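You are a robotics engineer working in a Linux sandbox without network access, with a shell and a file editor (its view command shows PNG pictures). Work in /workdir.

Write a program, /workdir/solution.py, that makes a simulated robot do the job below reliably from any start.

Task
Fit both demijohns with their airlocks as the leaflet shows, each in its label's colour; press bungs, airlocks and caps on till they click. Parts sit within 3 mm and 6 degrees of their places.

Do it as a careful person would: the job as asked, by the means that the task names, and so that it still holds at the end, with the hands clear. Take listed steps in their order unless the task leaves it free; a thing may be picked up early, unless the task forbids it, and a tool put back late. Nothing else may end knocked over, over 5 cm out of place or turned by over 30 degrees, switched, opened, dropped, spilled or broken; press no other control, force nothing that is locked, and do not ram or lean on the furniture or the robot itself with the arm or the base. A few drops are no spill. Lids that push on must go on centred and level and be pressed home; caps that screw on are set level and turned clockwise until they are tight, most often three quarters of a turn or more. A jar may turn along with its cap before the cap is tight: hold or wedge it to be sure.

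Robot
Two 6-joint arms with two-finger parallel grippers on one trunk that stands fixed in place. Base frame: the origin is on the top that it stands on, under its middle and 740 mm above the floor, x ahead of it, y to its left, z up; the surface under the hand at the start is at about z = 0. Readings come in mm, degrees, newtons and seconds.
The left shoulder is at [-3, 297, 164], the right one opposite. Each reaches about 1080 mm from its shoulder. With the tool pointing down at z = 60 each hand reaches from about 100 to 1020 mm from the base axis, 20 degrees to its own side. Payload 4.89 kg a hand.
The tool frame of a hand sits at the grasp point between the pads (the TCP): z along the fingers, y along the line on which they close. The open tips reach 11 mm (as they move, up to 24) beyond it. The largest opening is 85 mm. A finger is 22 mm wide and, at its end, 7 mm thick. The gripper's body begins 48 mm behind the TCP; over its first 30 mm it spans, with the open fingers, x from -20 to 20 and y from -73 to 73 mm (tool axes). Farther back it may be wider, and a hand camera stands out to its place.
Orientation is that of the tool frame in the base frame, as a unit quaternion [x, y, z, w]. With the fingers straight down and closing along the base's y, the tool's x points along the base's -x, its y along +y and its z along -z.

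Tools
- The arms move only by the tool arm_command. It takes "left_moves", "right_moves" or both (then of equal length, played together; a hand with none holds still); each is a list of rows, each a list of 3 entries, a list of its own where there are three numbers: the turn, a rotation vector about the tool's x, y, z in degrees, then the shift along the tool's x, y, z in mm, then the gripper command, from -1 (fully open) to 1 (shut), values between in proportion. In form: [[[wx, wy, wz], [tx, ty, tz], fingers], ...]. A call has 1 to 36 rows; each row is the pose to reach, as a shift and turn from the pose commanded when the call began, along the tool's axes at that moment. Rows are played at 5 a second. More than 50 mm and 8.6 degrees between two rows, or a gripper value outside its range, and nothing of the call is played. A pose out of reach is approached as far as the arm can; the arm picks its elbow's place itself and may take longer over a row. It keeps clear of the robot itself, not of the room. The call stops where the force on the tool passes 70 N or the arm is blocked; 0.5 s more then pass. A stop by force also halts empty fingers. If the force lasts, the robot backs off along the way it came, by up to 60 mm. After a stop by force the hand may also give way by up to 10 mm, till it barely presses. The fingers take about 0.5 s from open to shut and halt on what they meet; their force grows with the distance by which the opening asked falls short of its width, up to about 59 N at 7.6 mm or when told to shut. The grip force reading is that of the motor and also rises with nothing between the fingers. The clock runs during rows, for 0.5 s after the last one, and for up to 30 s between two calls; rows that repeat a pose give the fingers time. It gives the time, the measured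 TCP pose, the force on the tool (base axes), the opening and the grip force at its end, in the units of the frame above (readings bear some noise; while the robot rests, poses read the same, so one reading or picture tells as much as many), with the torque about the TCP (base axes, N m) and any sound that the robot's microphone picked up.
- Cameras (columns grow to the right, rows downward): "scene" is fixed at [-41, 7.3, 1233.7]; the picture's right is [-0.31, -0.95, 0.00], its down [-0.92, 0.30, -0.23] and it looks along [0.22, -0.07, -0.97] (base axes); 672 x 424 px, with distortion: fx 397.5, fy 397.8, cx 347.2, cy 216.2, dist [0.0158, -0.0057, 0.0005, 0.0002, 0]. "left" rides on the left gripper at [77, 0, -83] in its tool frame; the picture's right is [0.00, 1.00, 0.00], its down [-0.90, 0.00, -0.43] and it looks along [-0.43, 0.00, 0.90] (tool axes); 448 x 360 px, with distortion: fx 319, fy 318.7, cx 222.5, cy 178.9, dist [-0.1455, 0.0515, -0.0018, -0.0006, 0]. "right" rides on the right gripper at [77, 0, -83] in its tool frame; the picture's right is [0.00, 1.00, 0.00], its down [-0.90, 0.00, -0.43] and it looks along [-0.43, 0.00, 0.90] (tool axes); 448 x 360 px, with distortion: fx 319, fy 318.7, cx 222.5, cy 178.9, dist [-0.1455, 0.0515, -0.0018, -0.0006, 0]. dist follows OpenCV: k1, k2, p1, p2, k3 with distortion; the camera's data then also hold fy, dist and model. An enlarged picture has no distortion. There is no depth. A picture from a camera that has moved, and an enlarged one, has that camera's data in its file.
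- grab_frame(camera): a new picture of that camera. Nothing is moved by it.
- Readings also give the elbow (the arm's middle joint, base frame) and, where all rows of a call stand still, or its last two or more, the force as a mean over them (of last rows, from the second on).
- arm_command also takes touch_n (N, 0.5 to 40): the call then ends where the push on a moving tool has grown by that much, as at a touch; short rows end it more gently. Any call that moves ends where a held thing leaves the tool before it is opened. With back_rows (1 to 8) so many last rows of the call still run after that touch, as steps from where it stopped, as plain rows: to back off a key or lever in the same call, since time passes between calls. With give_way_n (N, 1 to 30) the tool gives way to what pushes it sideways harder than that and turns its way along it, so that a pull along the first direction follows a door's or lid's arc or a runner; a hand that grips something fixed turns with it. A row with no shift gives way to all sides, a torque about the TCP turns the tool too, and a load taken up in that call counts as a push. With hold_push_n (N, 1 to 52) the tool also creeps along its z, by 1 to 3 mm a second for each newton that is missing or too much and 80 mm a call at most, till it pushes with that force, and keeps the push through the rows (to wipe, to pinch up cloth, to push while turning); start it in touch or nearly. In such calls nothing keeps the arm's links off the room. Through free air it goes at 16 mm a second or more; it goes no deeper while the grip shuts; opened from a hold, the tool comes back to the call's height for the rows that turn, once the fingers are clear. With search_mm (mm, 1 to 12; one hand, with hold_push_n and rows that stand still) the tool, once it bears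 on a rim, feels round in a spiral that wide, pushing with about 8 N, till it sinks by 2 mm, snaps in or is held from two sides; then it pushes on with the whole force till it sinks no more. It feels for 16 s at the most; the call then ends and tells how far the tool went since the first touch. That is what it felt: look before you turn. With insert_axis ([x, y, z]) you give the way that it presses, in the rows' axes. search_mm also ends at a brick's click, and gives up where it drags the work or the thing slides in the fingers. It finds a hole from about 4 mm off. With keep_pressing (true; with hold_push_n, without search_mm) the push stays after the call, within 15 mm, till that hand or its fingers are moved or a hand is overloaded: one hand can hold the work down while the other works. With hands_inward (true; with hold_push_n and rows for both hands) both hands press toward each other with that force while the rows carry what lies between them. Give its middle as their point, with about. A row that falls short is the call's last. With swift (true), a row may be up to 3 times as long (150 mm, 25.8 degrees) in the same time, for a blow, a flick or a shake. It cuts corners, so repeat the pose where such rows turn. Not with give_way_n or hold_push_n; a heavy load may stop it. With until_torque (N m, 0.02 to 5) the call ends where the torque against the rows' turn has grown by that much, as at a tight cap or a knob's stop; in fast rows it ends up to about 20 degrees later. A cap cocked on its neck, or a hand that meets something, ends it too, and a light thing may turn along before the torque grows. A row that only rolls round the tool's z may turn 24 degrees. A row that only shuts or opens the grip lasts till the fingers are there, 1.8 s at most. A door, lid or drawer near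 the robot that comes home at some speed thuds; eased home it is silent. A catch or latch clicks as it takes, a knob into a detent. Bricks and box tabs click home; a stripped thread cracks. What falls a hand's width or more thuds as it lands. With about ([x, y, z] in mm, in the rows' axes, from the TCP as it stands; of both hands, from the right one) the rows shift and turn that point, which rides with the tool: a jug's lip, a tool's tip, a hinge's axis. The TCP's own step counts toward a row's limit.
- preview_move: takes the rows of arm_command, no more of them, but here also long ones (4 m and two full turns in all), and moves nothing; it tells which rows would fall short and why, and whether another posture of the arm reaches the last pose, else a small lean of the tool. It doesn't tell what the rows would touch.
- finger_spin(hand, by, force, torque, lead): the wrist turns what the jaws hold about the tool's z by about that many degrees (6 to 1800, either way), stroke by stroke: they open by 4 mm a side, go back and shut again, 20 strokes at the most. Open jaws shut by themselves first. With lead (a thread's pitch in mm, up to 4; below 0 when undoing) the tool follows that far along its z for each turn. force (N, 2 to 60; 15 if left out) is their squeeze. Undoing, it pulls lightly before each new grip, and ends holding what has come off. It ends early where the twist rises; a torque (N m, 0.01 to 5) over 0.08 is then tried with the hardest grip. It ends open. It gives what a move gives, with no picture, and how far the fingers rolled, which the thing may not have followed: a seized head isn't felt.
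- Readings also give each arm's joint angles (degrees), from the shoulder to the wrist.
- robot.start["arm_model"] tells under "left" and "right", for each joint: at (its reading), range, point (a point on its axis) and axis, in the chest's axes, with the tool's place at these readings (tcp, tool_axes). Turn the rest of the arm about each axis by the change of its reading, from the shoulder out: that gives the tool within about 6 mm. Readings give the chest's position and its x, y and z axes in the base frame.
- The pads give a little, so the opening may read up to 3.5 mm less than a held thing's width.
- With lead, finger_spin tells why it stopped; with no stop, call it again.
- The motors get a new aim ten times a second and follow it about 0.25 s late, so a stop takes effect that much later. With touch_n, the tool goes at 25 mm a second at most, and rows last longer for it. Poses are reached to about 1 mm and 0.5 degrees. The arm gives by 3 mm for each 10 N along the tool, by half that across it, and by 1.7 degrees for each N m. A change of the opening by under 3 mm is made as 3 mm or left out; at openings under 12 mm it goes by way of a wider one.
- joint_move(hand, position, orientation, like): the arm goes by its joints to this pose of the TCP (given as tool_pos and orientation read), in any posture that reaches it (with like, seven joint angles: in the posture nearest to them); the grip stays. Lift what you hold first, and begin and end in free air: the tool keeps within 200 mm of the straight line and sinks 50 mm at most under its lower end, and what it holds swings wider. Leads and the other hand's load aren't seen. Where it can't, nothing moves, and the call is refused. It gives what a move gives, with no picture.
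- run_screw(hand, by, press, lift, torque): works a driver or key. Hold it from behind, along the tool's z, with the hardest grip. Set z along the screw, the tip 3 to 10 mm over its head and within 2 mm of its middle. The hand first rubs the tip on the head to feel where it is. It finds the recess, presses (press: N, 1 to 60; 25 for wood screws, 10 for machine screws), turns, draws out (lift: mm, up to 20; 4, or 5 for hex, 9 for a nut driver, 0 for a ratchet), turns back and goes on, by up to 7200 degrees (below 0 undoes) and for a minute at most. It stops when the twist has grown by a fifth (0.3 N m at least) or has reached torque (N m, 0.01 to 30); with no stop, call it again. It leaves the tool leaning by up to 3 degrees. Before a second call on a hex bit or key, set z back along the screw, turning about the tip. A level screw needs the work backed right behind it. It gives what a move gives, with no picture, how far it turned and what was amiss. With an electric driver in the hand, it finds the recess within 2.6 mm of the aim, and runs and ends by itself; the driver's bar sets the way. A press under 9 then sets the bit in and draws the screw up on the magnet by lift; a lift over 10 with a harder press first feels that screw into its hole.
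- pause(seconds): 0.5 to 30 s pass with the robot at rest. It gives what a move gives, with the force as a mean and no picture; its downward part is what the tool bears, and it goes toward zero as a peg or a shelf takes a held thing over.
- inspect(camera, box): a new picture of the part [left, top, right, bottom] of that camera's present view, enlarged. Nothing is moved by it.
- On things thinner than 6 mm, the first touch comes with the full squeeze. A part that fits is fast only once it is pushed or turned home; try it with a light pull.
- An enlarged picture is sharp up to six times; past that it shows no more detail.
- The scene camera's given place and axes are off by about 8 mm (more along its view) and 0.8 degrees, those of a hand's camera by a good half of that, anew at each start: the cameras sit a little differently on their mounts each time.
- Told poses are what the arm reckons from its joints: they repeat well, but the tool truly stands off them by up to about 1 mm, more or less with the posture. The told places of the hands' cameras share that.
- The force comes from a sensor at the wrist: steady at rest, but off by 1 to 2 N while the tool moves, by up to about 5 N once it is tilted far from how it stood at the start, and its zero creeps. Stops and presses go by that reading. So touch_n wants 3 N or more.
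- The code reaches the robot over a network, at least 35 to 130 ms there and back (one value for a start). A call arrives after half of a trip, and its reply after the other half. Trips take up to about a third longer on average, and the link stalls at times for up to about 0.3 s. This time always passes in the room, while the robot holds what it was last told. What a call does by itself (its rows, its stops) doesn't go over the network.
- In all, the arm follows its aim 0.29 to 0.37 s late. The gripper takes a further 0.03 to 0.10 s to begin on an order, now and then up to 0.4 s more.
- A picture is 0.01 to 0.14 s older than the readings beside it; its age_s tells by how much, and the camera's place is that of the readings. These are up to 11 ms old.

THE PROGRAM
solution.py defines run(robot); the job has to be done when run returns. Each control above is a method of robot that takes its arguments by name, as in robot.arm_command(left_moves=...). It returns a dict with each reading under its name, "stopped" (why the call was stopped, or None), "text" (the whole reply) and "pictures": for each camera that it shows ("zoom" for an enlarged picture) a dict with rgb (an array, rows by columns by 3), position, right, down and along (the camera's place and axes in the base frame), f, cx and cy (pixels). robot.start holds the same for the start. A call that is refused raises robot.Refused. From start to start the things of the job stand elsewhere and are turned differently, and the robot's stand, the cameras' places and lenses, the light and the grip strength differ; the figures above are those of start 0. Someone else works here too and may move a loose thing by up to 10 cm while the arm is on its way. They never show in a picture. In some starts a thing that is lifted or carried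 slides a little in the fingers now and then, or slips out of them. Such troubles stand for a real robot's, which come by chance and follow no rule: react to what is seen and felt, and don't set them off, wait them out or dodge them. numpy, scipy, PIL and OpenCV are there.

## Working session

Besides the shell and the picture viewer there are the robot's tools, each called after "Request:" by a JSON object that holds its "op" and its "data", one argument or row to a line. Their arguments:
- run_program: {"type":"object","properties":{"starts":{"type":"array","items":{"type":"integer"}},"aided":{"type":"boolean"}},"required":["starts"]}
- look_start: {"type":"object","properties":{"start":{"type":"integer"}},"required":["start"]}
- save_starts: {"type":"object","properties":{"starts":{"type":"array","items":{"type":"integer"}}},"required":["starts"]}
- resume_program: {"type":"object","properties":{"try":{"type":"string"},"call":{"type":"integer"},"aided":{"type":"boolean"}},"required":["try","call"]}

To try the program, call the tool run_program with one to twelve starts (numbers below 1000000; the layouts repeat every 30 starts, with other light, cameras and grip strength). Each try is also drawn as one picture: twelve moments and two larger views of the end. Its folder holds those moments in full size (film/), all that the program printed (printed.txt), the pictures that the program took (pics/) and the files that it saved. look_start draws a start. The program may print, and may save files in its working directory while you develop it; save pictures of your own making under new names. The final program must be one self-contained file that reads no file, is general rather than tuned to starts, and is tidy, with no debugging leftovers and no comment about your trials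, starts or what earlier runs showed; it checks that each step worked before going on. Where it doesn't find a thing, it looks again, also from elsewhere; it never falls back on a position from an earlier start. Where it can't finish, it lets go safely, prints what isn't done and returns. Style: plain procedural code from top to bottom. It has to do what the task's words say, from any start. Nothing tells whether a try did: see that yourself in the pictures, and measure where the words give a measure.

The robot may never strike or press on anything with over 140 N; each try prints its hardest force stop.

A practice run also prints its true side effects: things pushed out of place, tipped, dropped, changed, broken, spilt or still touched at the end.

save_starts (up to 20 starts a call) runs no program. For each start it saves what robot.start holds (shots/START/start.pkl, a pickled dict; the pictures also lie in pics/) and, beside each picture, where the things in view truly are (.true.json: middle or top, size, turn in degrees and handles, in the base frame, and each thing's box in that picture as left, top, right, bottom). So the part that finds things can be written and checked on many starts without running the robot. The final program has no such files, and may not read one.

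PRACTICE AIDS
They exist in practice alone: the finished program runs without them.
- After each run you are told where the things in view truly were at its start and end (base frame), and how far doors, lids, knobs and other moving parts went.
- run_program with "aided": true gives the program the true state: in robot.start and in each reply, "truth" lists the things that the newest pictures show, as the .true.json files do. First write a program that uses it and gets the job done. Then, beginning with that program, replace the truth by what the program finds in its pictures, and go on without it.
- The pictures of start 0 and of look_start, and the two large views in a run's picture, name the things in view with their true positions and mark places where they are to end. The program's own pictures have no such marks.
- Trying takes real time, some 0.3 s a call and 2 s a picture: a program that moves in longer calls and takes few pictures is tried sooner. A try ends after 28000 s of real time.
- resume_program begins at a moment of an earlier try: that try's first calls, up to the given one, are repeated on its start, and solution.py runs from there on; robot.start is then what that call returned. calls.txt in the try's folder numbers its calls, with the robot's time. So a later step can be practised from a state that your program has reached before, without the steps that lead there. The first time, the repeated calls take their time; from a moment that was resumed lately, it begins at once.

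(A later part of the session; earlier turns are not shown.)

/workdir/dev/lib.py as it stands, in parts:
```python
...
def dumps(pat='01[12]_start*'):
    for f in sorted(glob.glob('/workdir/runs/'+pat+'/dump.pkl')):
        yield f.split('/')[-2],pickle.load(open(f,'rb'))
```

```bash
cd /workdir; cat src/p6_bench.py src/p7_search.py
```

```text
# ---------------------------------------------------------------- seeing the bench

BENCH_LOW, BENCH_HIGH = np.array([-70.0, -670.0]), np.array([780.0, 690.0])
NECK_TOP, NECK_SPACING, BOARD_HALF = 198.0, 170.0, (72, 170, 8)
BLOCKS = [{"half": (68, 32, 10), "holes": 36, "bore": 28}, {"half": (72, 40, 14), "holes": 38, "bore": 11}]
SHEET_FOOT, SHEET_TOP, EASEL_BACK, SHEET_HALF = np.array([0, -96.0, 0]), np.array([0, 40.0, 265]), 96.0, 210.0


def disc(diameter):
    return cv2.getStructuringElement(cv2.MORPH_ELLIPSE, (int(diameter) | 1,) * 2)


def level_map(pictures, images, z, step, feature):
    """A feature of the pictures, laid onto the level z and averaged over those that show each spot."""
    grid = level_grid(BENCH_LOW, BENCH_HIGH, step, z)
    total, count = np.zeros((2,) + grid.shape[:2], np.float32)
    for picture, image in zip(pictures, images):
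        pixels = project(picture, grid)
        shown = sample(finger_mask(picture), pixels) == 0
        total += shown * feature(np.nan_to_num(sample(image, pixels)))
        count += shown
    return total / (count + 0.3)


def best_layout(marks, step, headings, combine):
    """The pose on the bench at which marks (map, x, y) together score highest, and that score."""
    best = (-np.inf, None)
    for heading in headings:
        axes = turn([0, 0, heading])
        moved = [cv2.warpAffine(values, np.c_[np.eye(2), -(axes @ [x, y, 0])[1::-1] / step], values.shape[::-1])
                 for values, x, y in marks]
        scores = combine(moved, axis=0)
        cell = np.unravel_index(np.argmax(scores), scores.shape)
        if scores[cell] > best[0]:
            best = (scores[cell], make_pose(axes, [*(BENCH_LOW + step * np.array(cell)), 0]))
    return best


def find_board(pictures):
    """The board that holds the demijohns, by its four bright bolts on dark wood."""
    def bolt(flat):
        around = cv2.morphologyEx(flat, cv2.MORPH_OPEN, disc(9))
        return cv2.GaussianBlur(np.clip(flat[..., 0] - around[..., 0], 0, 1.2), (0, 0), 1.2) * (around[..., 1] > 0)

    images = [np.dstack([np.log(p["rgb"][..., 2] + 8.0), colour_ratios(p["rgb"])[..., 1] + 0.3 - p["wood"][1]])
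              for p in pictures]
    bolts = np.sqrt(level_map(pictures, images, 20, 2, bolt))
    marks = [(bolts, x, y) for x in (-60, 60) for y in (-158, 158)]
    return best_layout(marks, 2, np.arange(-90, 90, 1.0), np.mean)


def find_block(pictures, block):
    """A loose block, by its two dark holes in pale wood."""
    def hole(flat):
        around = cv2.morphologyEx(flat[..., 0], cv2.MORPH_CLOSE, disc(block["bore"] / 2 + 5))
        coloured = cv2.dilate(flat[..., 1], disc(block["bore"] / 2 + 5)) > 0.6
        depth = np.clip(around - flat[..., 0], 0, 1.2) * (around > -0.6) * ~coloured
        spot = cv2.GaussianBlur(depth, (0, 0), block["bore"] / 8)
        return np.maximum(spot - 2 * cv2.blur(depth, (block["bore"] + 7,) * 2) * (block["bore"] < 20), 0)

    images = [np.dstack([colour_ratios(p["rgb"])[..., 2] - p["wood"][2], np.max(list(tints(p).values()), 0)])
              for p in pictures]
    holes = level_map(pictures, images, 2 * block["half"][2], 2, hole)
    return best_layout([(holes, x * block["holes"], 0) for x in (-1, 1)], 2, np.arange(0, 180, 3.0), np.min)


def find_easel(pictures):
    """The leaflet's easel, by its leaning white sheet."""
    images = [cv2.morphologyEx(tints(p)["white"], cv2.MORPH_CLOSE, disc(25)) for p in pictures]
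    marks = []
    for share in (0.03, 0.25, 0.5, 0.75, 0.97):
        _, y, z = SHEET_FOOT + share * (SHEET_TOP - SHEET_FOOT)
        paper = level_map(pictures, images, z, 6, lambda flat: 2 * flat - 1)
        across = np.linspace(-0.97, 0.97, 11) * SHEET_HALF
        marks += [(paper, x, y) for x in across]
        if share < 0.1:
            marks += [(-paper, x, y - 11) for x in across] + [(-paper, x * (SHEET_HALF + 7), y) for x in (-1, 1) * 3]
    return best_layout(marks, 6, np.arange(-170, -10, 2.0), np.mean)


def easel_solids(easel):
    top, solids = SHEET_TOP, []
    for foot, half in ((SHEET_FOOT, SHEET_HALF), (np.array([0, EASEL_BACK, 0]), SHEET_HALF)):
        lean = turn([-np.degrees(np.arctan2(top[1] - foot[1], top[2])), 0, 0])
        solids.append(box(easel @ make_pose(lean, (top + foot) / 2), [half + 8, 10, np.linalg.norm(top - foot) / 2 + 8]))
    return solids


def demijohn_solids(neck):
    foot = make_pose(np.eye(3), neck * [1, 1, 0])
    return [drum(foot, radius, 0, top) for radius, top in ((63, 116), (53, 132), (41, 147), (30, 162), (22, NECK_TOP))]


def hidden_mask(picture, solids):
    """The pixels that these solids, the arms and the fingers cover."""
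    mask = finger_mask(picture).astype(np.uint8)
    corners = np.array(list(itertools.product((-1, 1), repeat=3)))
    shapes = []
    for solid in solids + MAST:
        half = solid["half"] + 4
        local = corners * half if len(half) == 3 else np.vstack([RIM * half[0] + z * half[1] * UP for z in (-1, 1)])
        points = apply(solid["pose"], local)
        shapes.append(np.vstack([points + share * (np.roll(points, k, 0) - points)
                                 for share in (0.25, 0.5) for k in (0, 1, 2, 4, len(points) // 2)]))
    for hand, joints in zip(HANDS, picture["joints"]):
        rods = arm_rods(hand, joints) if hand != picture["hand"] else skeleton(hand, joints)[1].values()
        shapes += [np.vstack([end + (radius + 6) * RIM @ picture["pose"][:3, :3].T for end in np.linspace(a, b, 8)])
                   for a, b, radius in rods]
    for points in shapes:
        ahead = points[(points - picture["pose"][:3, 3]) @ picture["pose"][:3, 2] > 20]
        if len(ahead) > 2:
            fill_hull(mask, project(picture, ahead), 1)
    return mask > 0


def sightings(pictures, solids):
    """Red, green and white spots that may be parts, the likeliest first."""
    spots = []
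    for picture in pictures:
        shown = ~hidden_mask(picture, solids)
        for colour, tint in tints(picture).items():
            solid = cv2.morphologyEx((shown & (tint > 0.62)).astype(np.uint8), cv2.MORPH_OPEN, disc(3))
            count, labels, stats, middles = cv2.connectedComponentsWithStats(solid)
            for k in range(1, count):
                place = on_level(picture, middles[k], 28 if colour == "white" else 18)[0]
                area = stats[k, 4] * (np.linalg.norm(place - picture["pose"][:3, 3]) / picture["focal"][0]) ** 2
                on_bench = (place[:2] > BENCH_LOW).all() and (place[:2] < BENCH_HIGH).all()
                if on_bench and (170 if colour == "white" else 70) < area < 5000:
                    strength = min(area / 400, 1) * tint[labels == k].mean() ** 4 * (0.5 if colour == "white" else 1)
                    spots.append({"place": place, "colour": colour, "strength": strength})
    support = [sum(b["strength"] for b in spots if np.linalg.norm(a["place"] - b["place"]) < 18) for a in spots]
    return [spots[k] for k in np.argsort(support)[::-1]]


def circles_centre(picture, guess, inner, outer):
    """The spot near a guess, seen from above, round which edges run in circles of these radii; and how plainly."""
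    grey = cv2.GaussianBlur(np.log(picture["rgb"].sum(2, dtype=np.float32) + 24), (0, 0), 1.0)
    slope = np.dstack([cv2.Sobel(grey, cv2.CV_32F, 1, 0), cv2.Sobel(grey, cv2.CV_32F, 0, 1)])
    slope /= np.sqrt((slope ** 2).sum(2, keepdims=True) + 0.1 ** 2)
    rim = project(picture, guess + ring(72)) - project(picture, guess)
    for reach, step in ((9, 0.4), (0.6, 0.1)):
        middles = guess + level_grid([-reach] * 2, [reach + 0.01] * 2, step, 0).reshape(-1, 3)
        pixels = project(picture, middles)[:, None, None] + np.arange(inner, outer, step + 0.1)[:, None, None] * rim
        outward = (np.nan_to_num(sample(slope, pixels)) * unit(rim)).sum(-1)
        scores = (outward.mean(2) ** 2).mean(1)
        guess = middles[np.argmax(scores)]
    return guess, scores.max()


def label_tints(picture, neck):
    """How much strong red and green, in mm2, the near side of a demijohn shows."""
    outward = ring(180)
    outward = outward[outward @ unit((picture["pose"][:3, 3] - neck) * [1, 1, 0]) > 0.35]
    points = neck * [1, 1, 0] + 60.5 * outward[:, None] + np.arange(40, 105)[:, None] * UP
    warm, yellow, _ = np.moveaxis(sample(colour_ratios(picture["rgb"]) - picture["wood"], project(picture, points)), -1, 0)
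    return 2.1 * np.array([((warm > 0.85) & (yellow > -0.4)).sum(), ((warm < -0.55) & (yellow > -0.2)).sum()])


# ---------------------------------------------------------------- finding things

SURVEY = np.array([[-14.0, -2, 80, 53, 96, -13], [25, -14, 100, 65, 111, -63], [27, -9, 91, 100, 99, -154],
                   [37, -10, 93, 71, 80, 36], [7, -38, 104, 65, 66, 97]])
UNSEEN = box(make_pose(np.eye(3), [530, 100, 0]), [350, 600, 275])
STEPS = ("bung", "airlock", "cup", "cap")
SEATS = {"bung": -1.0, "airlock": 31.0, "cup": 43.0, "cap": 68.0}
HULLS = {"bung": [(12.5, -15, 1), (21, 1, 15)], "airlock": [(5, -39, -17), (11, -17, -9), (18, -9, 39)],
         "cup": [(10.5, -18, 18)], "cap": [(21, -6, 6)]}
TOP_CIRCLES = {None: (0, 15, 22.5), "bung": (14, 19, 22), "airlock": (70, 15, 19), "cup": (70, 15, 19)}


def seat_pose(neck, kind):
    return make_pose(np.eye(3), neck + SEATS[kind] * UP)


def part_solids(kind, pose):
    return [drum(pose, *hull) for hull in HULLS[kind]]


def standing_solids(job):
    fitted = [solid for colour, neck in job["necks"].items() for kind in job["fitted"][colour]
              for solid in part_solids(kind, seat_pose(neck, kind))]
    return job["tall"] + fitted


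def known_solids(job):
    loose = [solid for part in job["parts"] for solid in part_solids(part["kind"], part["pose"])]
    return standing_solids(job) + job["low"] + loose


def eyes_round(place, distance, elevations, headings=range(0, 360, 30)):
    return np.array([place + turn([0, 0, heading]) @ turn([0, -elevation, 0]) @ [distance, 0, 0]
                     for elevation in elevations for heading in headings])


def blocked_share(eye, place, solids, rods):
    """The share of the lines of sight to a place that run through solids or rods."""
    ends = place + np.vstack([18 * ring(8), [[0, 0, 0]] * 2])
    lines = (eye + np.linspace(0.08, 0.95, 40)[:, None, None] * (ends - eye)).reshape(-1, 3)
    gaps = [solid_distance(solid, lines) for solid in solids]
    gaps += [rod_distance(a, b, lines[None])[0] - radius for a, b, radius in rods]
    return (np.min(gaps, 0).reshape(40, -1).min(0) < 0).mean()


def look_at(job, place, eyes, size, hands=HANDS, dislike=0.0):
    """An enlarged picture of a place from one of the eyes, or None if none of them can be reached."""
    solids, options = standing_solids(job) + job["low"] + MAST, []
    rolls = [make_pose(turn([0, 0, roll]), [0, 0, 0]) for roll in range(0, 360, 30)]
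    for hand in hands:
        other = other_hand(hand)
        blocked = np.array([blocked_share(eye, place, solids, arm_rods(other, PARKED)) for eye in eyes])
        to_tool = np.linalg.inv(job["mount"][hand] @ job["fix"][hand])
        joints = joints_for(hand, [pose_along(eye, place - eye) @ roll @ to_tool for eye in eyes for roll in rolls])
        room, own = checker(job, hand, 85, other_joints=PARKED, floor=60)(joints)
        costs = (joint_cost(joints, joints_now(job, hand)) + joint_cost(joints_now(job, other), PARKED)
                 + np.repeat(500 * blocked + dislike, len(rolls)) + job["rng"].uniform(0, 15, len(joints)))
        usable = (room > 20) & (own > 8) & np.repeat(blocked < 0.55, len(rolls))
        options += [(costs[k], hand, joints[k], eyes[k // len(rolls)]) for k in np.flatnonzero(usable)]
    options = [(hand, joints) for _, hand, joints, eye in sorted(options, key=lambda option: option[0])[:40]
               if blocked_share(eye, place, [], skeleton(hand, joints)[1].values()) == 0]
    for hand, joints in options[::3][:4]:
        job["opening"][hand] = 85
        if reach(job, hand, joints):
            return zoom_on(job, hand, place, size)
    return None


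def survey(job, hand, spread):
    """Pictures of the bench from above; spread varies the places that they are taken from."""
    pictures = []
    job["opening"][hand] = 85
    for joints in SURVEY:
        choices = joints + spread * job["rng"].normal(0, [1, 1, 1, 1, 1, 5], (30, 6))
        room, own = checker(job, hand, 85, other_joints=PARKED)(choices)
        if reach(job, hand, choices[np.argmax(np.minimum(np.minimum(room, own), 15))]):
            pictures.append(take(job, hand))
    return pictures


def learn_bench(job):
    """Calibrates both hand cameras and finds the board, the easel and the blocks; False without the board."""
    pictures = {hand: [] for hand in HANDS}
    for spread in (0, 6, 9):
        fixes = []
        for hand in HANDS:
            pictures[hand] += survey(job, hand, spread)
            if not pictures[hand]:
                return False
            fixes.append(calibrate(pictures[hand]))
            job["fix"][hand] = np.eye(4) if fixes[-1] is None else fixes[-1]
            job["wood"][hand] = np.median([colour_ratios(p["rgb"])[:200] for p in pictures[hand]], axis=(0, 1, 2))
        views = [dict(p, pose=p["told"] @ job["fix"][h], wood=job["wood"][h]) for h in HANDS for p in pictures[h]]
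        board_score, board = find_board(views)
        easel_score, easel = find_easel(views)
        if board_score > 0.5 and easel_score > 0.25 and all(fix is not None for fix in fixes):
            break
    if board_score < 0.5:
        return False
    job["unlabelled"] = [apply(board, [0, side * NECK_SPACING / 2, NECK_TOP]) for side in (1, -1)]
    job["tall"] = [solid for neck in job["unlabelled"] for solid in demijohn_solids(neck)] + easel_solids(easel)
    job["tall"].append(box(shifted(board, 40 * UP), [22, 30, 40]))
    job["board"] = box(shifted(board, BOARD_HALF[2] * UP), BOARD_HALF)
    note_loose_things(job, views)
    return True


def note_loose_things(job, pictures):
    job["low"] = [job["board"]]
    for block in BLOCKS:
        score, pose = find_block(pictures, block)
        if score > 0.35:
            job["low"].append(box(shifted(pose, block["half"][2] * UP), block["half"]))
    job["spots"] = sightings(pictures, standing_solids(job))


def read_labels(job):
    """Tells the demijohns apart by the colours of their labels; False if they can't be read."""
    areas = np.zeros((2, 2))
    for heading in (180, 130, 230, 70, 290, 0):
        for k, neck in enumerate(job["unlabelled"]):
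            place = neck * [1, 1, 0] + turn([0, 0, heading]) @ [68, 0, 70]
            picture = look_at(job, place, eyes_round(place, 280, (45, 55), heading + np.array([-25, 0, 25])), 150)
            if picture is not None:
                areas[k] += label_tints(picture, neck)
        straight, crossed = areas[0, 0] + areas[1, 1], areas[0, 1] + areas[1, 0]
        if max(straight, crossed) > 3 * min(straight, crossed) + 150:
            job["necks"] = dict(zip(COLOURS, job["unlabelled"][::1 if straight > crossed else -1]))
            return True
    return False


def look_down(job, place, hands):
    return look_at(job, place, np.array([place + height * UP for height in (190, 220, 260)]), 70, hands, [0, 30, 60])


def measure_neck(job, colour, hand):
    """The neck's place as this arm finds it, from straight above; None if it doesn't show."""
    rise, inner, outer = TOP_CIRCLES[([None] + job["fitted"][colour])[-1]]
    for _ in range(3):
        if (colour, hand) in job["measured"]:
            break
        top = job["necks"][colour] + rise * UP
        picture = look_down(job, top, [hand])
        if picture is not None:
            middle, plainness = circles_centre(picture, top, inner, outer)
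            if plainness > 0.12:
                job["necks"][colour] = middle - rise * UP
                if np.linalg.norm(middle - top) < 3:
                    job["measured"][colour, hand] = middle - rise * UP
    return job["measured"].get((colour, hand))


def settle(job, pictures, kind, colour, guess):
    """The best pose near a guess, as (score, pose): as it rests, unless it fits clearly better when free."""
    level = refine(pictures, kind, colour, guess, np.eye(3)[:2], UP)
    free = refine(pictures, kind, colour, level, np.eye(3), level[:3, :2].T)
    (level_gain, area), (free_gain, _) = (match(pictures, kind, colour, pose) for pose in (level, free))
    toll = {"airlock": 0.015, "cup": 0.08}.get(kind, 0.04) * area.sum()
    return max((level_gain.sum(), level), (free_gain.sum() - toll, free), key=lambda option: option[0])


def recognise(job, pictures, place, tint):
    """The part that the pictures show at a place, or None."""
    for picture in pictures:
        tints(picture)
        for part in job["parts"]:
            picture["open"] *= np.maximum(*draw_part(picture, part["kind"], part["pose"])) == 0
    levels = [0.0] + [2 * solid["half"][2] for solid in job["low"] if solid_distance(solid, place * [1, 1, 0]) < 15]
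    shifts = np.vstack([level_grid([-42, -42], [43, 43], 1.5, z).reshape(-1, 3) for z in levels])
    kinds = ([("cup", None)] + [("airlock", colour) for colour in COLOURS] if tint == "white"
             else [(kind, tint) for kind in ("bung", "airlock", "cap")])
    options = []
    for kind, colour in kinds:
        astray = np.maximum(np.linalg.norm(shifts[:, :2], axis=1) - (30 if kind == "airlock" else 12), 0)
        guesses = [max((best_shift(pictures, kind, colour, resting(kind, place, tilt, heading), shifts, 15 * astray)
                        for heading in (range(0, 360, 20) if tilt % 180 else [0])), key=lambda guess: guess[0])
                   for tilt in REST_TILTS[kind]]
        options += [(score, kind, colour, pose) for score, pose in guesses]
    options = [(*settle(job, pictures, kind, colour, pose), kind, colour)
               for _, kind, colour, pose in sorted(options, key=lambda option: -option[0])[:4]]
    _, pose, kind, colour = max(options, key=lambda option: option[0])
    gains, areas = match(pictures, kind, colour, pose)
    if gains.sum() < 0.5 * areas.sum() or (gains < 0.2 * areas).any() or areas.min() < 100:
        return None
    return {"kind": kind, "colour": colour, "pose": pose}


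def two_views(job, place):
    """Two close pictures of a place from different sides; fewer if it is hemmed in."""
    eyes = eyes_round(place, 260, (50, 65, 80))
    dislike, pictures = np.repeat([0.0, 70, 140], 12), []
    for _ in range(2):
        picture = look_at(job, place, eyes, 150, dislike=dislike)
        if picture is None:
            break
        pictures.append(picture)
        between_views = np.array([angle_between(eye - place, picture["pose"][:3, 3] - place) for eye in eyes])
        eyes, dislike = eyes[between_views > 22], (dislike + 6 * np.maximum(55 - between_views, 0))[between_views > 22]
    return pictures


def examine(job, spot):
    """Looks closely at a spot, and lists the part that is there."""
    pictures = two_views(job, spot["place"])
    part = recognise(job, pictures, spot["place"], spot["colour"]) if pictures else None
    job["spots"] = [other for other in job["spots"] if other is not spot and (
        part or other["colour"] != spot["colour"] or np.linalg.norm(other["place"] - spot["place"]) > 18)]
    if part is not None:
        alike = [other for other in job["parts"] if (other["kind"], other["colour"]) == (part["kind"], part["colour"])]
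        stale = alike[:-1] if part["kind"] == "cup" else alike
        job["parts"] = [other for other in job["parts"] if not any(other is old for old in stale)] + [part]


def missing_parts(job):
    """The (kind, colour) of the parts that are neither fitted nor known on the bench."""
    needed = [(kind, None if kind == "cup" else colour) for kind in STEPS for colour in COLOURS
              if kind not in job["fitted"][colour]]
    for part in job["parts"]:
        if (part["kind"], part["colour"]) in needed:
            needed.remove((part["kind"], part["colour"]))
    return needed


def examine_spots(job, limit):
    """Goes through the likeliest spots that no known part accounts for, till no part is missing."""
    for _ in range(limit):
        missing = missing_parts(job)
        colours = {colour for _, colour in missing} | {"white" for kind, _ in missing if kind in ("airlock", "cup")}
        known = [solid for part in job["parts"] for solid in part_solids(part["kind"], part["pose"])]
        spots = [spot for spot in job["spots"] if spot["colour"] in colours
                 and all(solid_distance(solid, spot["place"]) > 10 for solid in known)]
        if not spots:
            return
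        examine(job, spots[0])


def search(job, near=None):
    """Looks for the missing parts: first round a place, then all over the bench."""
    if near is not None:
        place, pictures = np.array([near[0], near[1], 20.0]), []
        eyes = eyes_round(place, 430, (60, 75, 88))
        for _ in range(2):
            picture = look_at(job, place, eyes, 1000)
            if picture is not None:
                pictures.append(picture)
                eyes = eyes[np.linalg.norm(eyes - picture["pose"][:3, 3], axis=1) > 170]
        job["spots"] = sightings(pictures, standing_solids(job))
        examine_spots(job, 2)
    for spread in (0, 6, 9):
        if not missing_parts(job):
            return
        note_loose_things(job, [picture for hand in HANDS for picture in survey(job, hand, spread)])
        examine_spots(job, 5)
```

```bash
cd /workdir; cat src/p8_grasp.py; cat dev/lib.py; cat solution.py | tail -150
```

```text
# ---------------------------------------------------------------- choosing a grip
# A grip is the part's pose in the tool frame: the fingers close across the part's axis.
# span: where along its axis the part is held; lowest: how far down the fingers may come there;
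# hold: the length of contact that is wanted; pitch: the handiest angle between the fingers and the axis.

GRIPS = {"bung": {"width": 42, "squeeze": 37, "span": (1, 14), "lowest": 2.5, "hold": 11, "pitch": 0},
         "airlock": {"width": 36, "squeeze": 29, "span": (3, 38), "lowest": -2, "hold": 20, "pitch": -45},
         "cup": {"width": 21, "squeeze": 15, "span": (-18, 17.5), "lowest": 4, "hold": 6, "pitch": 0},
         "cap": {"width": 42, "squeeze": 35, "span": (-6, 5.5), "lowest": -22, "hold": 9, "pitch": 0}}
SPINS = np.array([make_pose(turn([0, 0, angle]), [0, 0, 0]) for angle in range(0, 360, 15)])


def fingertips(width):
    """The corners of the fingers' ends in the tool frame."""
    return np.array([(x, y * (width / 2 + 7), tip_reach(width) - back)
                     for x in (-11, 11) for y in (-1, 1) for back in (0, 30)])


def grips_at(kind, pitch):
    """The sound grips at a pitch and their costs, the best first."""
    rule, axes = GRIPS[kind], turn([0, 180 - pitch, 0])
    tip = tip_reach(rule["width"])
    origins = level_grid([-45, -25], [45.1, 65], 1.5, 0).reshape(-1, 3)[:, [0, 2, 1]]
    line = origins[:, None] + np.arange(*rule["span"], 0.5)[:, None] * axes[:, 2]
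    lengths = [0.5 * ((np.abs(p[..., 0]) < 10.5) & (p[..., 2] < tip) & (p[..., 2] > tip - 30)).sum(1)
               for p in (line - 1.5 * axes[:, 0], line, line + 1.5 * axes[:, 0])]
    lowest = (fingertips(rule["width"]) @ axes[:, 2]).min() - origins @ axes[:, 2]
    off_middle = np.abs(([0, 0, tip - 8] - origins) @ axes[:, 0])
    costs = (20 * np.maximum(1 - np.min(lengths, 0) / rule["hold"], 0) + 0.25 * off_middle
             + (0.6 if kind == "cup" else 0.05) * (rule["span"][1] - lowest) + abs(pitch - rule["pitch"]) / 8
             + 10 * (kind == "airlock" and 0 < pitch < 75))
    sound = np.flatnonzero((lowest >= rule["lowest"]) & (np.min(lengths, 0) >= 4))
    sound = sound[np.argsort(costs[sound])]
    return np.array([make_pose(axes, origin) for origin in origins[sound]]).reshape(-1, 4, 4), costs[sound]


def load_of(kind, grip):
    """A held part as balls in the tool frame."""
    return np.array([[*apply(grip, [0, 0, z]), radius + 2] for radius, low, high in HULLS[kind]
                     for z in np.linspace(low + 4, high - 4, 3)])


def tools_round(pose, grip):
    """The tool poses, all round its axis, that hold a part at this pose."""
    return pose @ SPINS @ np.linalg.inv(grip)


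def bench_path(tool):
    """From clear above the bench down to a tool pose on it."""
    return [shifted(tool, up * UP - back * tool[:3, 2]) for up, back in ((70, 45), (50, 22), (30, 0), (14, 0), (0, 0))]


def seat_path(tool):
    return [shifted(tool, up * UP) for up in (75, 50, 25, 12)]


def over_bench(tools, kind):
    """Which tool poses point down enough, with their fingertips off the bench."""
    tips = tools[..., 2, :3] @ fingertips(GRIPS[kind]["width"]).T + tools[..., 2, 3:]
    return (tips.min(-1) > 1.5) & (tools[..., 2, 2] < -0.4) & (np.abs(tools[..., 2, 1]) < 0.45)


def path_costs(job, hand, paths, opening, load, other_joints, least):
    """A cost for each path of tool poses, the higher the less room it has; infinite under the least room."""
    if not len(paths):
        return np.zeros(0)
    joints = joints_for(hand, paths)
    room, own = (v.reshape(len(paths), -1).min(1) for v in checker(job, hand, opening, None, other_joints, -12)(joints))
    joints = joints.reshape(len(paths), -1, 6)
    costs = 1.2 * np.maximum(12 - room, 0) + 0.5 * np.maximum(15 - own, 0) + np.abs(joints[:, 0, 4] - 90) / 30
    costs[(room < least) | (own < 1) | (np.abs(np.diff(joints, axis=1)).max((1, 2)) > 25)] = np.inf
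    usable = np.flatnonzero(np.isfinite(costs))
    if len(usable):
        costs[usable[checker(job, hand, opening, load, other_joints)(joints[usable, 0])[0] < 6]] = np.inf
    return costs


def seat_options(job, hand, kind, grip, seat, other_joints=None):
    """The tool poses that bring a held part to its seat, with their costs, the best first."""
    tools = tools_round(seat, grip)
    if kind == "cup":
        rim = seat[2, 3] - SEATS["cup"] + SEATS["airlock"] + 39
        tools[:, 2, 3] += rim - apply(tools[0], fingertips(GRIPS[kind]["width"]))[:, 2].min()
    paths = [seat_path(tool) for tool in tools]
    costs = path_costs(job, hand, paths, GRIPS[kind]["width"] + 12, load_of(kind, grip), other_joints, 4)
    return [(costs[k], tools[k]) for k in np.argsort(costs) if np.isfinite(costs[k])]


def spare_place(job, hand):
    """An open place on the bench within easy reach of this hand."""
    places = level_grid([200, -480], [560, 481], 20, 10).reshape(-1, 3)
    room = np.min([solid_distance(solid, places) for solid in known_solids(job) + MAST], 0)
    handy = np.linalg.norm(places[:, :2] - [450, 300 if hand == "left" else -300], axis=1)
    return places[np.argmax(np.minimum(room, 110) - 0.12 * handy)]


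def spare_options(job, hand, kind, grip, tilts, other_joints=None):
    """The tool poses that lay a held part down at a spare place, tilted one of these ways, the best first."""
    place, options = spare_place(job, hand), []
    for rank, tilt in enumerate(tilts):
        tools = np.vstack([tools_round(resting(kind, place, tilt, heading), grip)
                           for heading in (range(0, 360, 30) if tilt % 180 else [0])])
        tools = tools[over_bench(tools, kind) & (np.abs(tools[:, 2, 1]) < 0.1)]
        paths = [bench_path(tool) for tool in tools]
        costs = path_costs(job, hand, paths, GRIPS[kind]["width"] + 12, load_of(kind, grip), other_joints, 5)
        options += [(cost + 25 * rank, tool) for cost, tool in zip(costs, tools) if np.isfinite(cost)]
    return sorted(options, key=lambda option: option[0])


def plan_pick(job, part, goal_options, other_joints, least):
    """The best way to take a part such that goal_options(hand, grip) isn't empty, or None."""
    kind, picks = part["kind"], []
    for pitch in range(-135, 136, 15):
        grips, costs = grips_at(kind, pitch)
        tools = part["pose"] @ SPINS @ np.linalg.inv(grips)[:, None]
        usable = over_bench(tools, kind)
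        ranked = np.flatnonzero(usable.any(1))
        unlike = [k for k in ranked if np.linalg.norm(grips[k, :3, 3] - grips[ranked[0], :3, 3]) > 5]
        picks += [(costs[k], grips[k], tools[k, usable[k]]) for k in list(ranked[:1]) + unlike[:1]]
    best = {"cost": np.inf}
    for grip_cost, grip, tools in sorted(picks, key=lambda pick: pick[0]):
        for hand, (spare, toll) in itertools.product(HANDS, ((20, 0), (8, 5))):
            if grip_cost + toll > best["cost"]:
                continue
            opening, paths = GRIPS[kind]["width"] + spare, [bench_path(tool) for tool in tools]
            costs = path_costs(job, hand, paths, opening, load_of(kind, grip), other_joints, least)
            costs += grip_cost + toll + 6 * (1 + tools[:, 2, 2]) + 25 * np.abs(tools[:, 2, 1])
            costs += [40 * sum(h == hand and apart(tool, failed)[0] < 15 and apart(tool, failed)[1] < 25
                               for h, failed in job["failed"]) for tool in tools]
            costs += joint_cost(joints_for(hand, tools), joints_now(job, hand)) / 100
            goals = goal_options(hand, grip) if costs.min() < best["cost"] else []
            if goals and costs.min() + goals[0][0] < best["cost"]:
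                best = {"cost": costs.min() + goals[0][0], "hand": hand, "grip": grip, "opening": opening,
                        "tool": tools[np.argmin(costs)], "other_joints": other_joints}
    return best if np.isfinite(best["cost"]) else None
import glob,pickle,json,sys,time
for f in sorted(glob.glob('/workdir/src/p[0-9]*.py')): exec(compile(open(f).read(),f,'exec'))
np.set_printoptions(precision=2,suppress=True,linewidth=170)
a=np.radians(25.46)
CAM=make_pose(np.c_[[0,1,0],[-np.cos(a),0,-np.sin(a)],[-np.sin(a),0,np.cos(a)]],[77.9,0,-82.7])
def save(name,ims,cols):
    H=max(i.shape[0] for i in ims);W=max(i.shape[1] for i in ims);M=np.zeros(((len(ims)+cols-1)//cols*H,cols*W,3),np.uint8)
    for k,i in enumerate(ims):
        i=np.nan_to_num(i)
        if i.ndim==2:i=np.dstack([i]*3)
        M[k//cols*H:k//cols*H+i.shape[0],k%cols*W:k%cols*W+i.shape[1]]=np.clip(i,0,255)
    cv2.imwrite('/workdir/pics/'+name+'.png',M[:,:,::-1])
def dumps(pat='01[12]_start*'):
    for f in sorted(glob.glob('/workdir/runs/'+pat+'/dump.pkl')):
        yield f.split('/')[-2],pickle.load(open(f,'rb'))
                return [start, from_start[i], from_goal[j], goal]
    return None


# ---------------------------------------------------------------- moving

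def call(job, name, **arguments):
    reply = getattr(job["robot"], name)(**arguments)
    if "left_tool_pos" in reply:
        job["reading"] = reply
    return reply


def tool_pose(job, hand):
    reading = job["reading"]
    return make_pose(Rotation.from_quat(reading[hand + "_orientation"]).as_matrix(), reading[hand + "_tool_pos"])


def joints_now(job, hand):
    return np.delete(np.array(job["reading"][hand + "_joint angles"], float), 2)


def other_hand(hand):
    return HANDS[hand == "left"]


def rows_for(job, hand, poses):
    back = np.linalg.inv(tool_pose(job, hand))
    fingers = float(np.clip(1 - job["opening"][hand] / 42.5, -1, 1))
    return [[turn_of((back @ pose)[:3, :3]).tolist(), (back @ pose)[:3, 3].tolist(), fingers] for pose in poses]


def play(job, hand, poses, **options):
    """Moves the hand through poses; False if a call was cut short."""
    calls = -(-len(poses) // 36)
    for chunk in np.array_split(np.array(poses), calls):
        if call(job, "arm_command", **{hand + "_moves": rows_for(job, hand, chunk)}, **options)["stopped"]:
            return False
    return True


def straight(start, goal, step):
    distance, angle = apart(start, goal)
    count = int(max(distance / step, angle / 6)) + 1
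    return [between(start, goal, (k + 1) / count) for k in range(count)]


def glide(job, hand, goal, step=25, **options):
    """A straight move; True if the hand got there."""
    done = play(job, hand, straight(tool_pose(job, hand), goal, step) + [goal], **options)
    distance, angle = apart(tool_pose(job, hand), goal)
    return done and distance < 4 and angle < 2


def set_fingers(job, hand, opening):
    job["opening"][hand] = opening
    play(job, hand, [tool_pose(job, hand)] * 3)
    return job["reading"][hand + "_grip_width"]


def way_poses(hand, way):
    """Tool poses along a way, spaced to fit the rows and easing in and out of its corners."""
    poses = []
    for a, b in zip(way, way[1:]):
        line = joint_line(a, b, 0.5)
        tools = skeleton(hand, line)[0]
        steps = [max(d / 42, t / 7.4, np.abs(line[1] - line[0]).max() / 10)
                 for d, t in map(apart, tools, tools[1:])]
        length = np.r_[0, np.cumsum(steps)]
        marks = np.linspace(0, length[-1], int(length[-1]) + 2)
        marks = np.r_[marks[1] / 3, marks[1:-1], length[-1] - marks[1] / 3, length[-1]]
        shares = np.interp(marks, length, np.linspace(0, 1, len(line)))
        poses += list(skeleton(hand, a + shares[:, None] * (b - a))[0])
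    return poses + poses[-1:]


def checker(job, hand, opening, load=None, other_joints=None, solids=None):
    """The clearance of joint rows of one arm, as a function, for the room as it is known now."""
    other = other_hand(hand)
    rods = arm_rods(other, joints_now(job, other) if other_joints is None else other_joints)
    solids = known_solids(job) if solids is None else solids
    return lambda joints: clearance(hand, joints, solids, rods, opening, load)


def travel(job, hand, goal, load=None):
    """Takes the arm to these joint angles by a clear way; True if it got there."""
    target = skeleton(hand, goal)[0][0]
    for _ in range(3):
        distance, angle = apart(tool_pose(job, hand), target)
        if distance < 5 and angle < 2:
            return True
        opening = max(job["opening"][hand], job["reading"][hand + "_grip_width"])
        start = joints_for(hand, tool_pose(job, hand))[0]
        way = find_way(hand, start, goal, checker(job, hand, opening, load), load is not None)
        if way is None or not play(job, hand, way_poses(hand, way)):
            return False
    return apart(tool_pose(job, hand), target)[0] < 5
import pickle
np.set_printoptions(precision=2,suppress=True,linewidth=150)
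a=np.radians(25.46)
CAM=make_pose(np.c_[[0,1,0],[-np.cos(a),0,-np.sin(a)],[-np.sin(a),0,np.cos(a)]],[77,0,-83])
PICS=[]
def down(p,yaw=0,tilt=0): return make_pose(turn([0,0,yaw])@np.diag([-1.,1,-1])@turn([0,tilt,0]),p)
def zoom(job,h,p,size,tag=None):
    C=tool_pose(job,h)@CAM;q=C[:3,:3].T@(np.array(p,float)-C[:3,3]);x=q[:2]/q[2];r2=x@x
    u=319*x*(1-.1455*r2+.0515*r2*r2)+[222.5,178.9];hw=max(319*size/2/q[2],30)
    r=call(job,'inspect',camera=h,box=[int(max(0,u[0]-hw*1.24)),int(max(0,u[1]-hw)),int(min(448,u[0]+hw*1.24)),int(min(360,u[1]+hw))])
    p=dict(r['pictures']['zoom']);p['hand']=h;p['tag']=tag;p['left']=tool_pose(job,'left');p['rightT']=tool_pose(job,'right');PICS.append(p)
SOL=[box(make_pose(np.eye(3),[320,30,8]),[72,170,8])]+[drum(make_pose(np.eye(3),[320,y,0]),r,0,z) for y in(-55,115) for r,z in((62,120),(45,145),(23,250))]+[box(make_pose(turn([0,0,21]),[601,317,133]),[96,210,133])]
def go(job,h,T):
    o=other_hand(h);rods=arm_rods(o,joints_now(job,o))
    chk=lambda q:clearance(h,q,SOL,rods,85)
    g=joints_for(h,T)[0] if np.shape(T)==(4,4) else T
    way=find_way(h,joints_for(h,tool_pose(job,h))[0],g,chk,False)
    if way is None: print('NOWAY',g,chk(g));return
    ok=play(job,h,way_poses(h,way));print('go',h,len(way),ok,np.round(apart(tool_pose(job,h),skeleton(h,g)[0][0]),2),joints_now(job,h)-g)
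def say(job,h,tag=''):
    r=job['reading'];print('  ',tag,str(r['stopped'])[:70],r[h+'_tool_pos'],r[h+'_contact_force'],r[h+'_wrist_torque'],r[h+'_grip_width'],r[h+'_finger_force'],[l for l in r['text'].split('\n') if l.startswith(('heard','felt','search'))])
def view(job,h,tg,cp):
    tg=np.array(tg,float);cp=np.array(cp,float);o=other_hand(h);rods=arm_rods(o,joints_now(job,o))
    Ts=[pose_along(cp,tg-cp)@make_pose(turn([0,0,k]),[0,0,0])@np.linalg.inv(CAM) for k in range(0,360,15)]
    q=joints_for(h,Ts);room,own=clearance(h,q,SOL,rods,85);k=np.argmax(np.minimum(np.minimum(room,own),20)-joint_cost(q,joints_now(job,h))/100);print('view',room[k],own[k]);go(job,h,Ts[k])
def run(robot):
    job={'robot':robot,'reading':robot.start,'opening':{'left':85,'right':85}}
    try: body(job)
    finally: pickle.dump(PICS,open('dump.pkl','wb'))
SOL[:]=[box(make_pose(np.eye(3),[320,-70,8]),[72,170,8])]+[drum(make_pose(np.eye(3),[320,y,0]),r,0,z) for y in(-155,15) for r,z in((62,120),(45,145),(23,250))]+[box(make_pose(turn([0,0,6]),[629,292,133]),[96,210,133]),drum(make_pose(np.eye(3),[442,-197,0]),20,0,80)]
def tr(job,name): print('    T',[(t['name'],t['centre'],t['tilt']) for t in job['reading'].get('truth',[]) if name in t['name']])
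def body(job):
    L,R=HANDS
    N=[320,-155]
    def side(name): zoom(job,L,N+[260],90,name);tr(job,name)
    job['opening'][R]=55;c=[223,-113]
    def G(p,Y,t): return down(p,Y,t)@make_pose(np.eye(3),[np.sign(t)*-5*S,0,-22.4-2])
    opts=[]
    for S in (1,-1):
      for Y in range(-90,90,10):
        for t in (-20,-12,12,20): opts.append((clearance(R,joints_for(R,[G(c+[z],Y,t) for z in (8,40,80,150)]),SOL,[],55)[0].min(),Y,t,S))
    print(sorted(opts)[-3:]);_,Y,t,S=max(opts)
    if _<0: return
    glide(job,R,down(N+[360],0));go(job,R,G(c+[150],Y,t))
    glide(job,R,G(c+[40],Y,t),touch_n=8);glide(job,R,G(c+[3],Y,t),step=8,touch_n=8);say(job,R,'down')
    set_fingers(job,R,36);say(job,R,'grip');zoom(job,R,c+[6],120);tr(job,'cap')
    glide(job,R,G(c+[150],Y,t));say(job,R,'up');go(job,R,G(N+[340],0,t))
    glide(job,R,G(N+[285],0,t));side('green airlock cap');glide(job,R,G(N+[250],0,t),step=3,touch_n=5);say(job,R,'touch');side('green airlock cap')
    set_fingers(job,R,55);glide(job,R,G(N+[310],0,t));side('green airlock cap');glide(job,R,down(N+[320],0));set_fingers(job,R,20)
    glide(job,R,down(N+[250],0),step=3,touch_n=5);say(job,R,'touch')
    for f in (10,20,30,40):
        play(job,R,[tool_pose(job,R)]*6,hold_push_n=f);say(job,R,f)
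    glide(job,R,down(N+[360],0));side('green airlock cap');side('cup')
```

```bash
cd /workdir; cat dev/mk.sh; cat dev/v5.py; ls runs/020_start52 runs/020_start52/* | head -40; python -c "
import json;d=json.load(open('start0/pics/000_scene.true.json')) if __import__('os').path.exists('start0/pics/000_scene.true.json') else json.load(open('shots/0/pics/000_scene.true.json'));print(json.dumps(d)[:4000])"
```

```text
cd /workdir/src; cat p1_arm.py p2_room.py p3_move.py ../dev/ex5.py ../dev/ex7h.py ../dev/$1 > ../solution.py
exec(open('/workdir/dev/lib.py').read())
def addwood(d):
    wood={h:np.median(np.vstack([colour_ratios(p['rgb'])[:200].reshape(-1,3) for p in d['survey'] if p['hand']==h]),0) for h in HANDS}
    for k in ('survey','zoom','neck'):
        for p in d[k]: p['wood']=wood[p['hand']]
def overlay(p,kind,pose):
    im=p['rgb'].copy()
    for m,c in zip(draw_part(p,kind,pose),((0,255,255),(255,0,255))):
        cv2.drawContours(im,cv2.findContours((m>60).astype(np.uint8),cv2.RETR_LIST,cv2.CHAIN_APPROX_NONE)[0],-1,c,1)
    return im
if __name__=='__main__':
  ims=[];errs=[]
  for n,d in dumps():
    addwood(d)
    for p in d['zoom']:
        t=p['truth'];kind=t['name'].split()[-1];colour=t['name'].split()[0];c=np.array(t['centre'])
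        t0=time.time();shifts=level_grid([-30,-30],[30,30],1.5,0).reshape(-1,3)
        res={}
        for k in ([kind] if kind=='cup' else ['bung','airlock','cap']):
            H=[best_shift([p],k,colour,resting(k,c+[5,5,0],tilt,h),shifts,0) for tilt in REST_TILTS[k] for h in (range(0,360,20) if tilt%180 else [0])]
            s,pose=max(H,key=lambda h:h[0]);pose=refine([p],k,colour,pose,np.eye(3)[:2],UP);res[k]=(match([p],k,colour,pose),pose)
        k=max(res,key=lambda k:res[k][0][0].sum());pose=res[k][1]
        free=refine([p],k,colour,pose,np.eye(3),pose[:3,:2].T)
        e=pose[:3,3]-c;errs.append(e)
        if k!=kind or np.abs(e).max()>1.6 or abs(angle_between(pose[:3,2],UP)-t['tilt'])>3 or res[k][0][0]/res[k][0][1]<0.5:
            print(n,t['name'],k,e,t['tilt'],angle_between(pose[:3,2],UP).round(),'free',free[:3,3]-c,angle_between(free[:3,2],UP).round(),{k:(int(v[0][0][0]),int(v[0][1][0])) for k,v in res.items()},round(time.time()-t0,2))
            ims+=[overlay(p,k,pose)[30:330,74:374]]
  print(np.std(errs,0),np.median(np.abs(errs),0));save('a',ims[:30],6)
runs/020_start52/calls.txt
runs/020_start52/dump.pkl
runs/020_start52/film.png
runs/020_start52/printed.txt
runs/020_start52/solution.py

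runs/020_start52:
calls.txt
dump.pkl
film
film.png
pics
printed.txt
solution.py

runs/020_start52/film:
00_112s.png
01_122s.png
02_122s.png
03_131s.png
04_131s.png
05_139s.png
06_139s.png
07_147s.png
08_147s.png
09_155s.png
10_155s.png
11_155s.png

runs/020_start52/pics:
080_zoom.json
080_zoom.png
087_zoom.json
087_zoom.png
092_zoom.json
092_zoom.png
094_zoom.json
094_zoom.png
098_zoom.json
098_zoom.png
{"time_s": 0.0, "things": [{"name": "bubble cup", "centre": [166.0, 84.0, 18.0], "size": [21.0, 21.0, 36.0], "yaw": 65.0, "tilt": 0, "foot_top_z": [0.0, 36.0], "box": [298, 245, 306, 253]}, {"name": "bubble cup", "centre": [158.0, 203.0, 18.0], "size": [21.0, 21.0, 36.0], "yaw": -47.0, "tilt": 0, "foot_top_z": [0.0, 36.0], "box": [260, 259, 270, 267]}, {"name": "red bung", "centre": [100.0, 147.0, 15.0], "size": [42.0, 42.0, 30.0], "yaw": -97.0, "tilt": 0, "foot_top_z": [0.0, 30.0], "box": [280, 269, 294, 283]}, {"name": "red airlock", "centre": [294.0, -396.0, 18.0], "size": [36.0, 36.0, 78.0], "yaw": 118.0, "tilt": 90, "foot_top_z": [0.0, 36.0], "box": [420, 157, 441, 179]}, {"name": "red airlock cap", "centre": [425.0, -277.0, 6.0], "size": [42.0, 42.0, 12.0], "yaw": -5.0, "tilt": 0, "foot_top_z": [0.0, 12.0], "box": [378, 137, 391, 149]}, {"name": "green bung", "centre": [281.0, 457.0, 15.0], "size": [42.0, 42.0, 30.0], "yaw": 180.0, "tilt": 0, "foot_top_z": [0.0, 30.0], "box": [166, 244, 182, 258]}, {"name": "green airlock", "centre": [218.0, -431.0, 18.0], "size": [36.0, 36.0, 78.0], "yaw": 13.0, "tilt": 90, "foot_top_z": [0.0, 36.0], "box": [441, 172, 457, 191]}, {"name": "green airlock cap", "centre": [452.0, -361.0, 6.0], "size": [42.0, 42.0, 12.0], "yaw": -17.0, "tilt": 0, "foot_top_z": [0.0, 12.0], "box": [398, 122, 412, 135]}, {"name": "airlock leaflet", "centre":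 [620.0, 298.0, 133.0], "size": [420.0, 193.0, 265.0], "yaw": -92.0, "tilt": 0, "foot_top_z": [0.0, 265.0], "box": [86, 82, 270, 183]}]}
```

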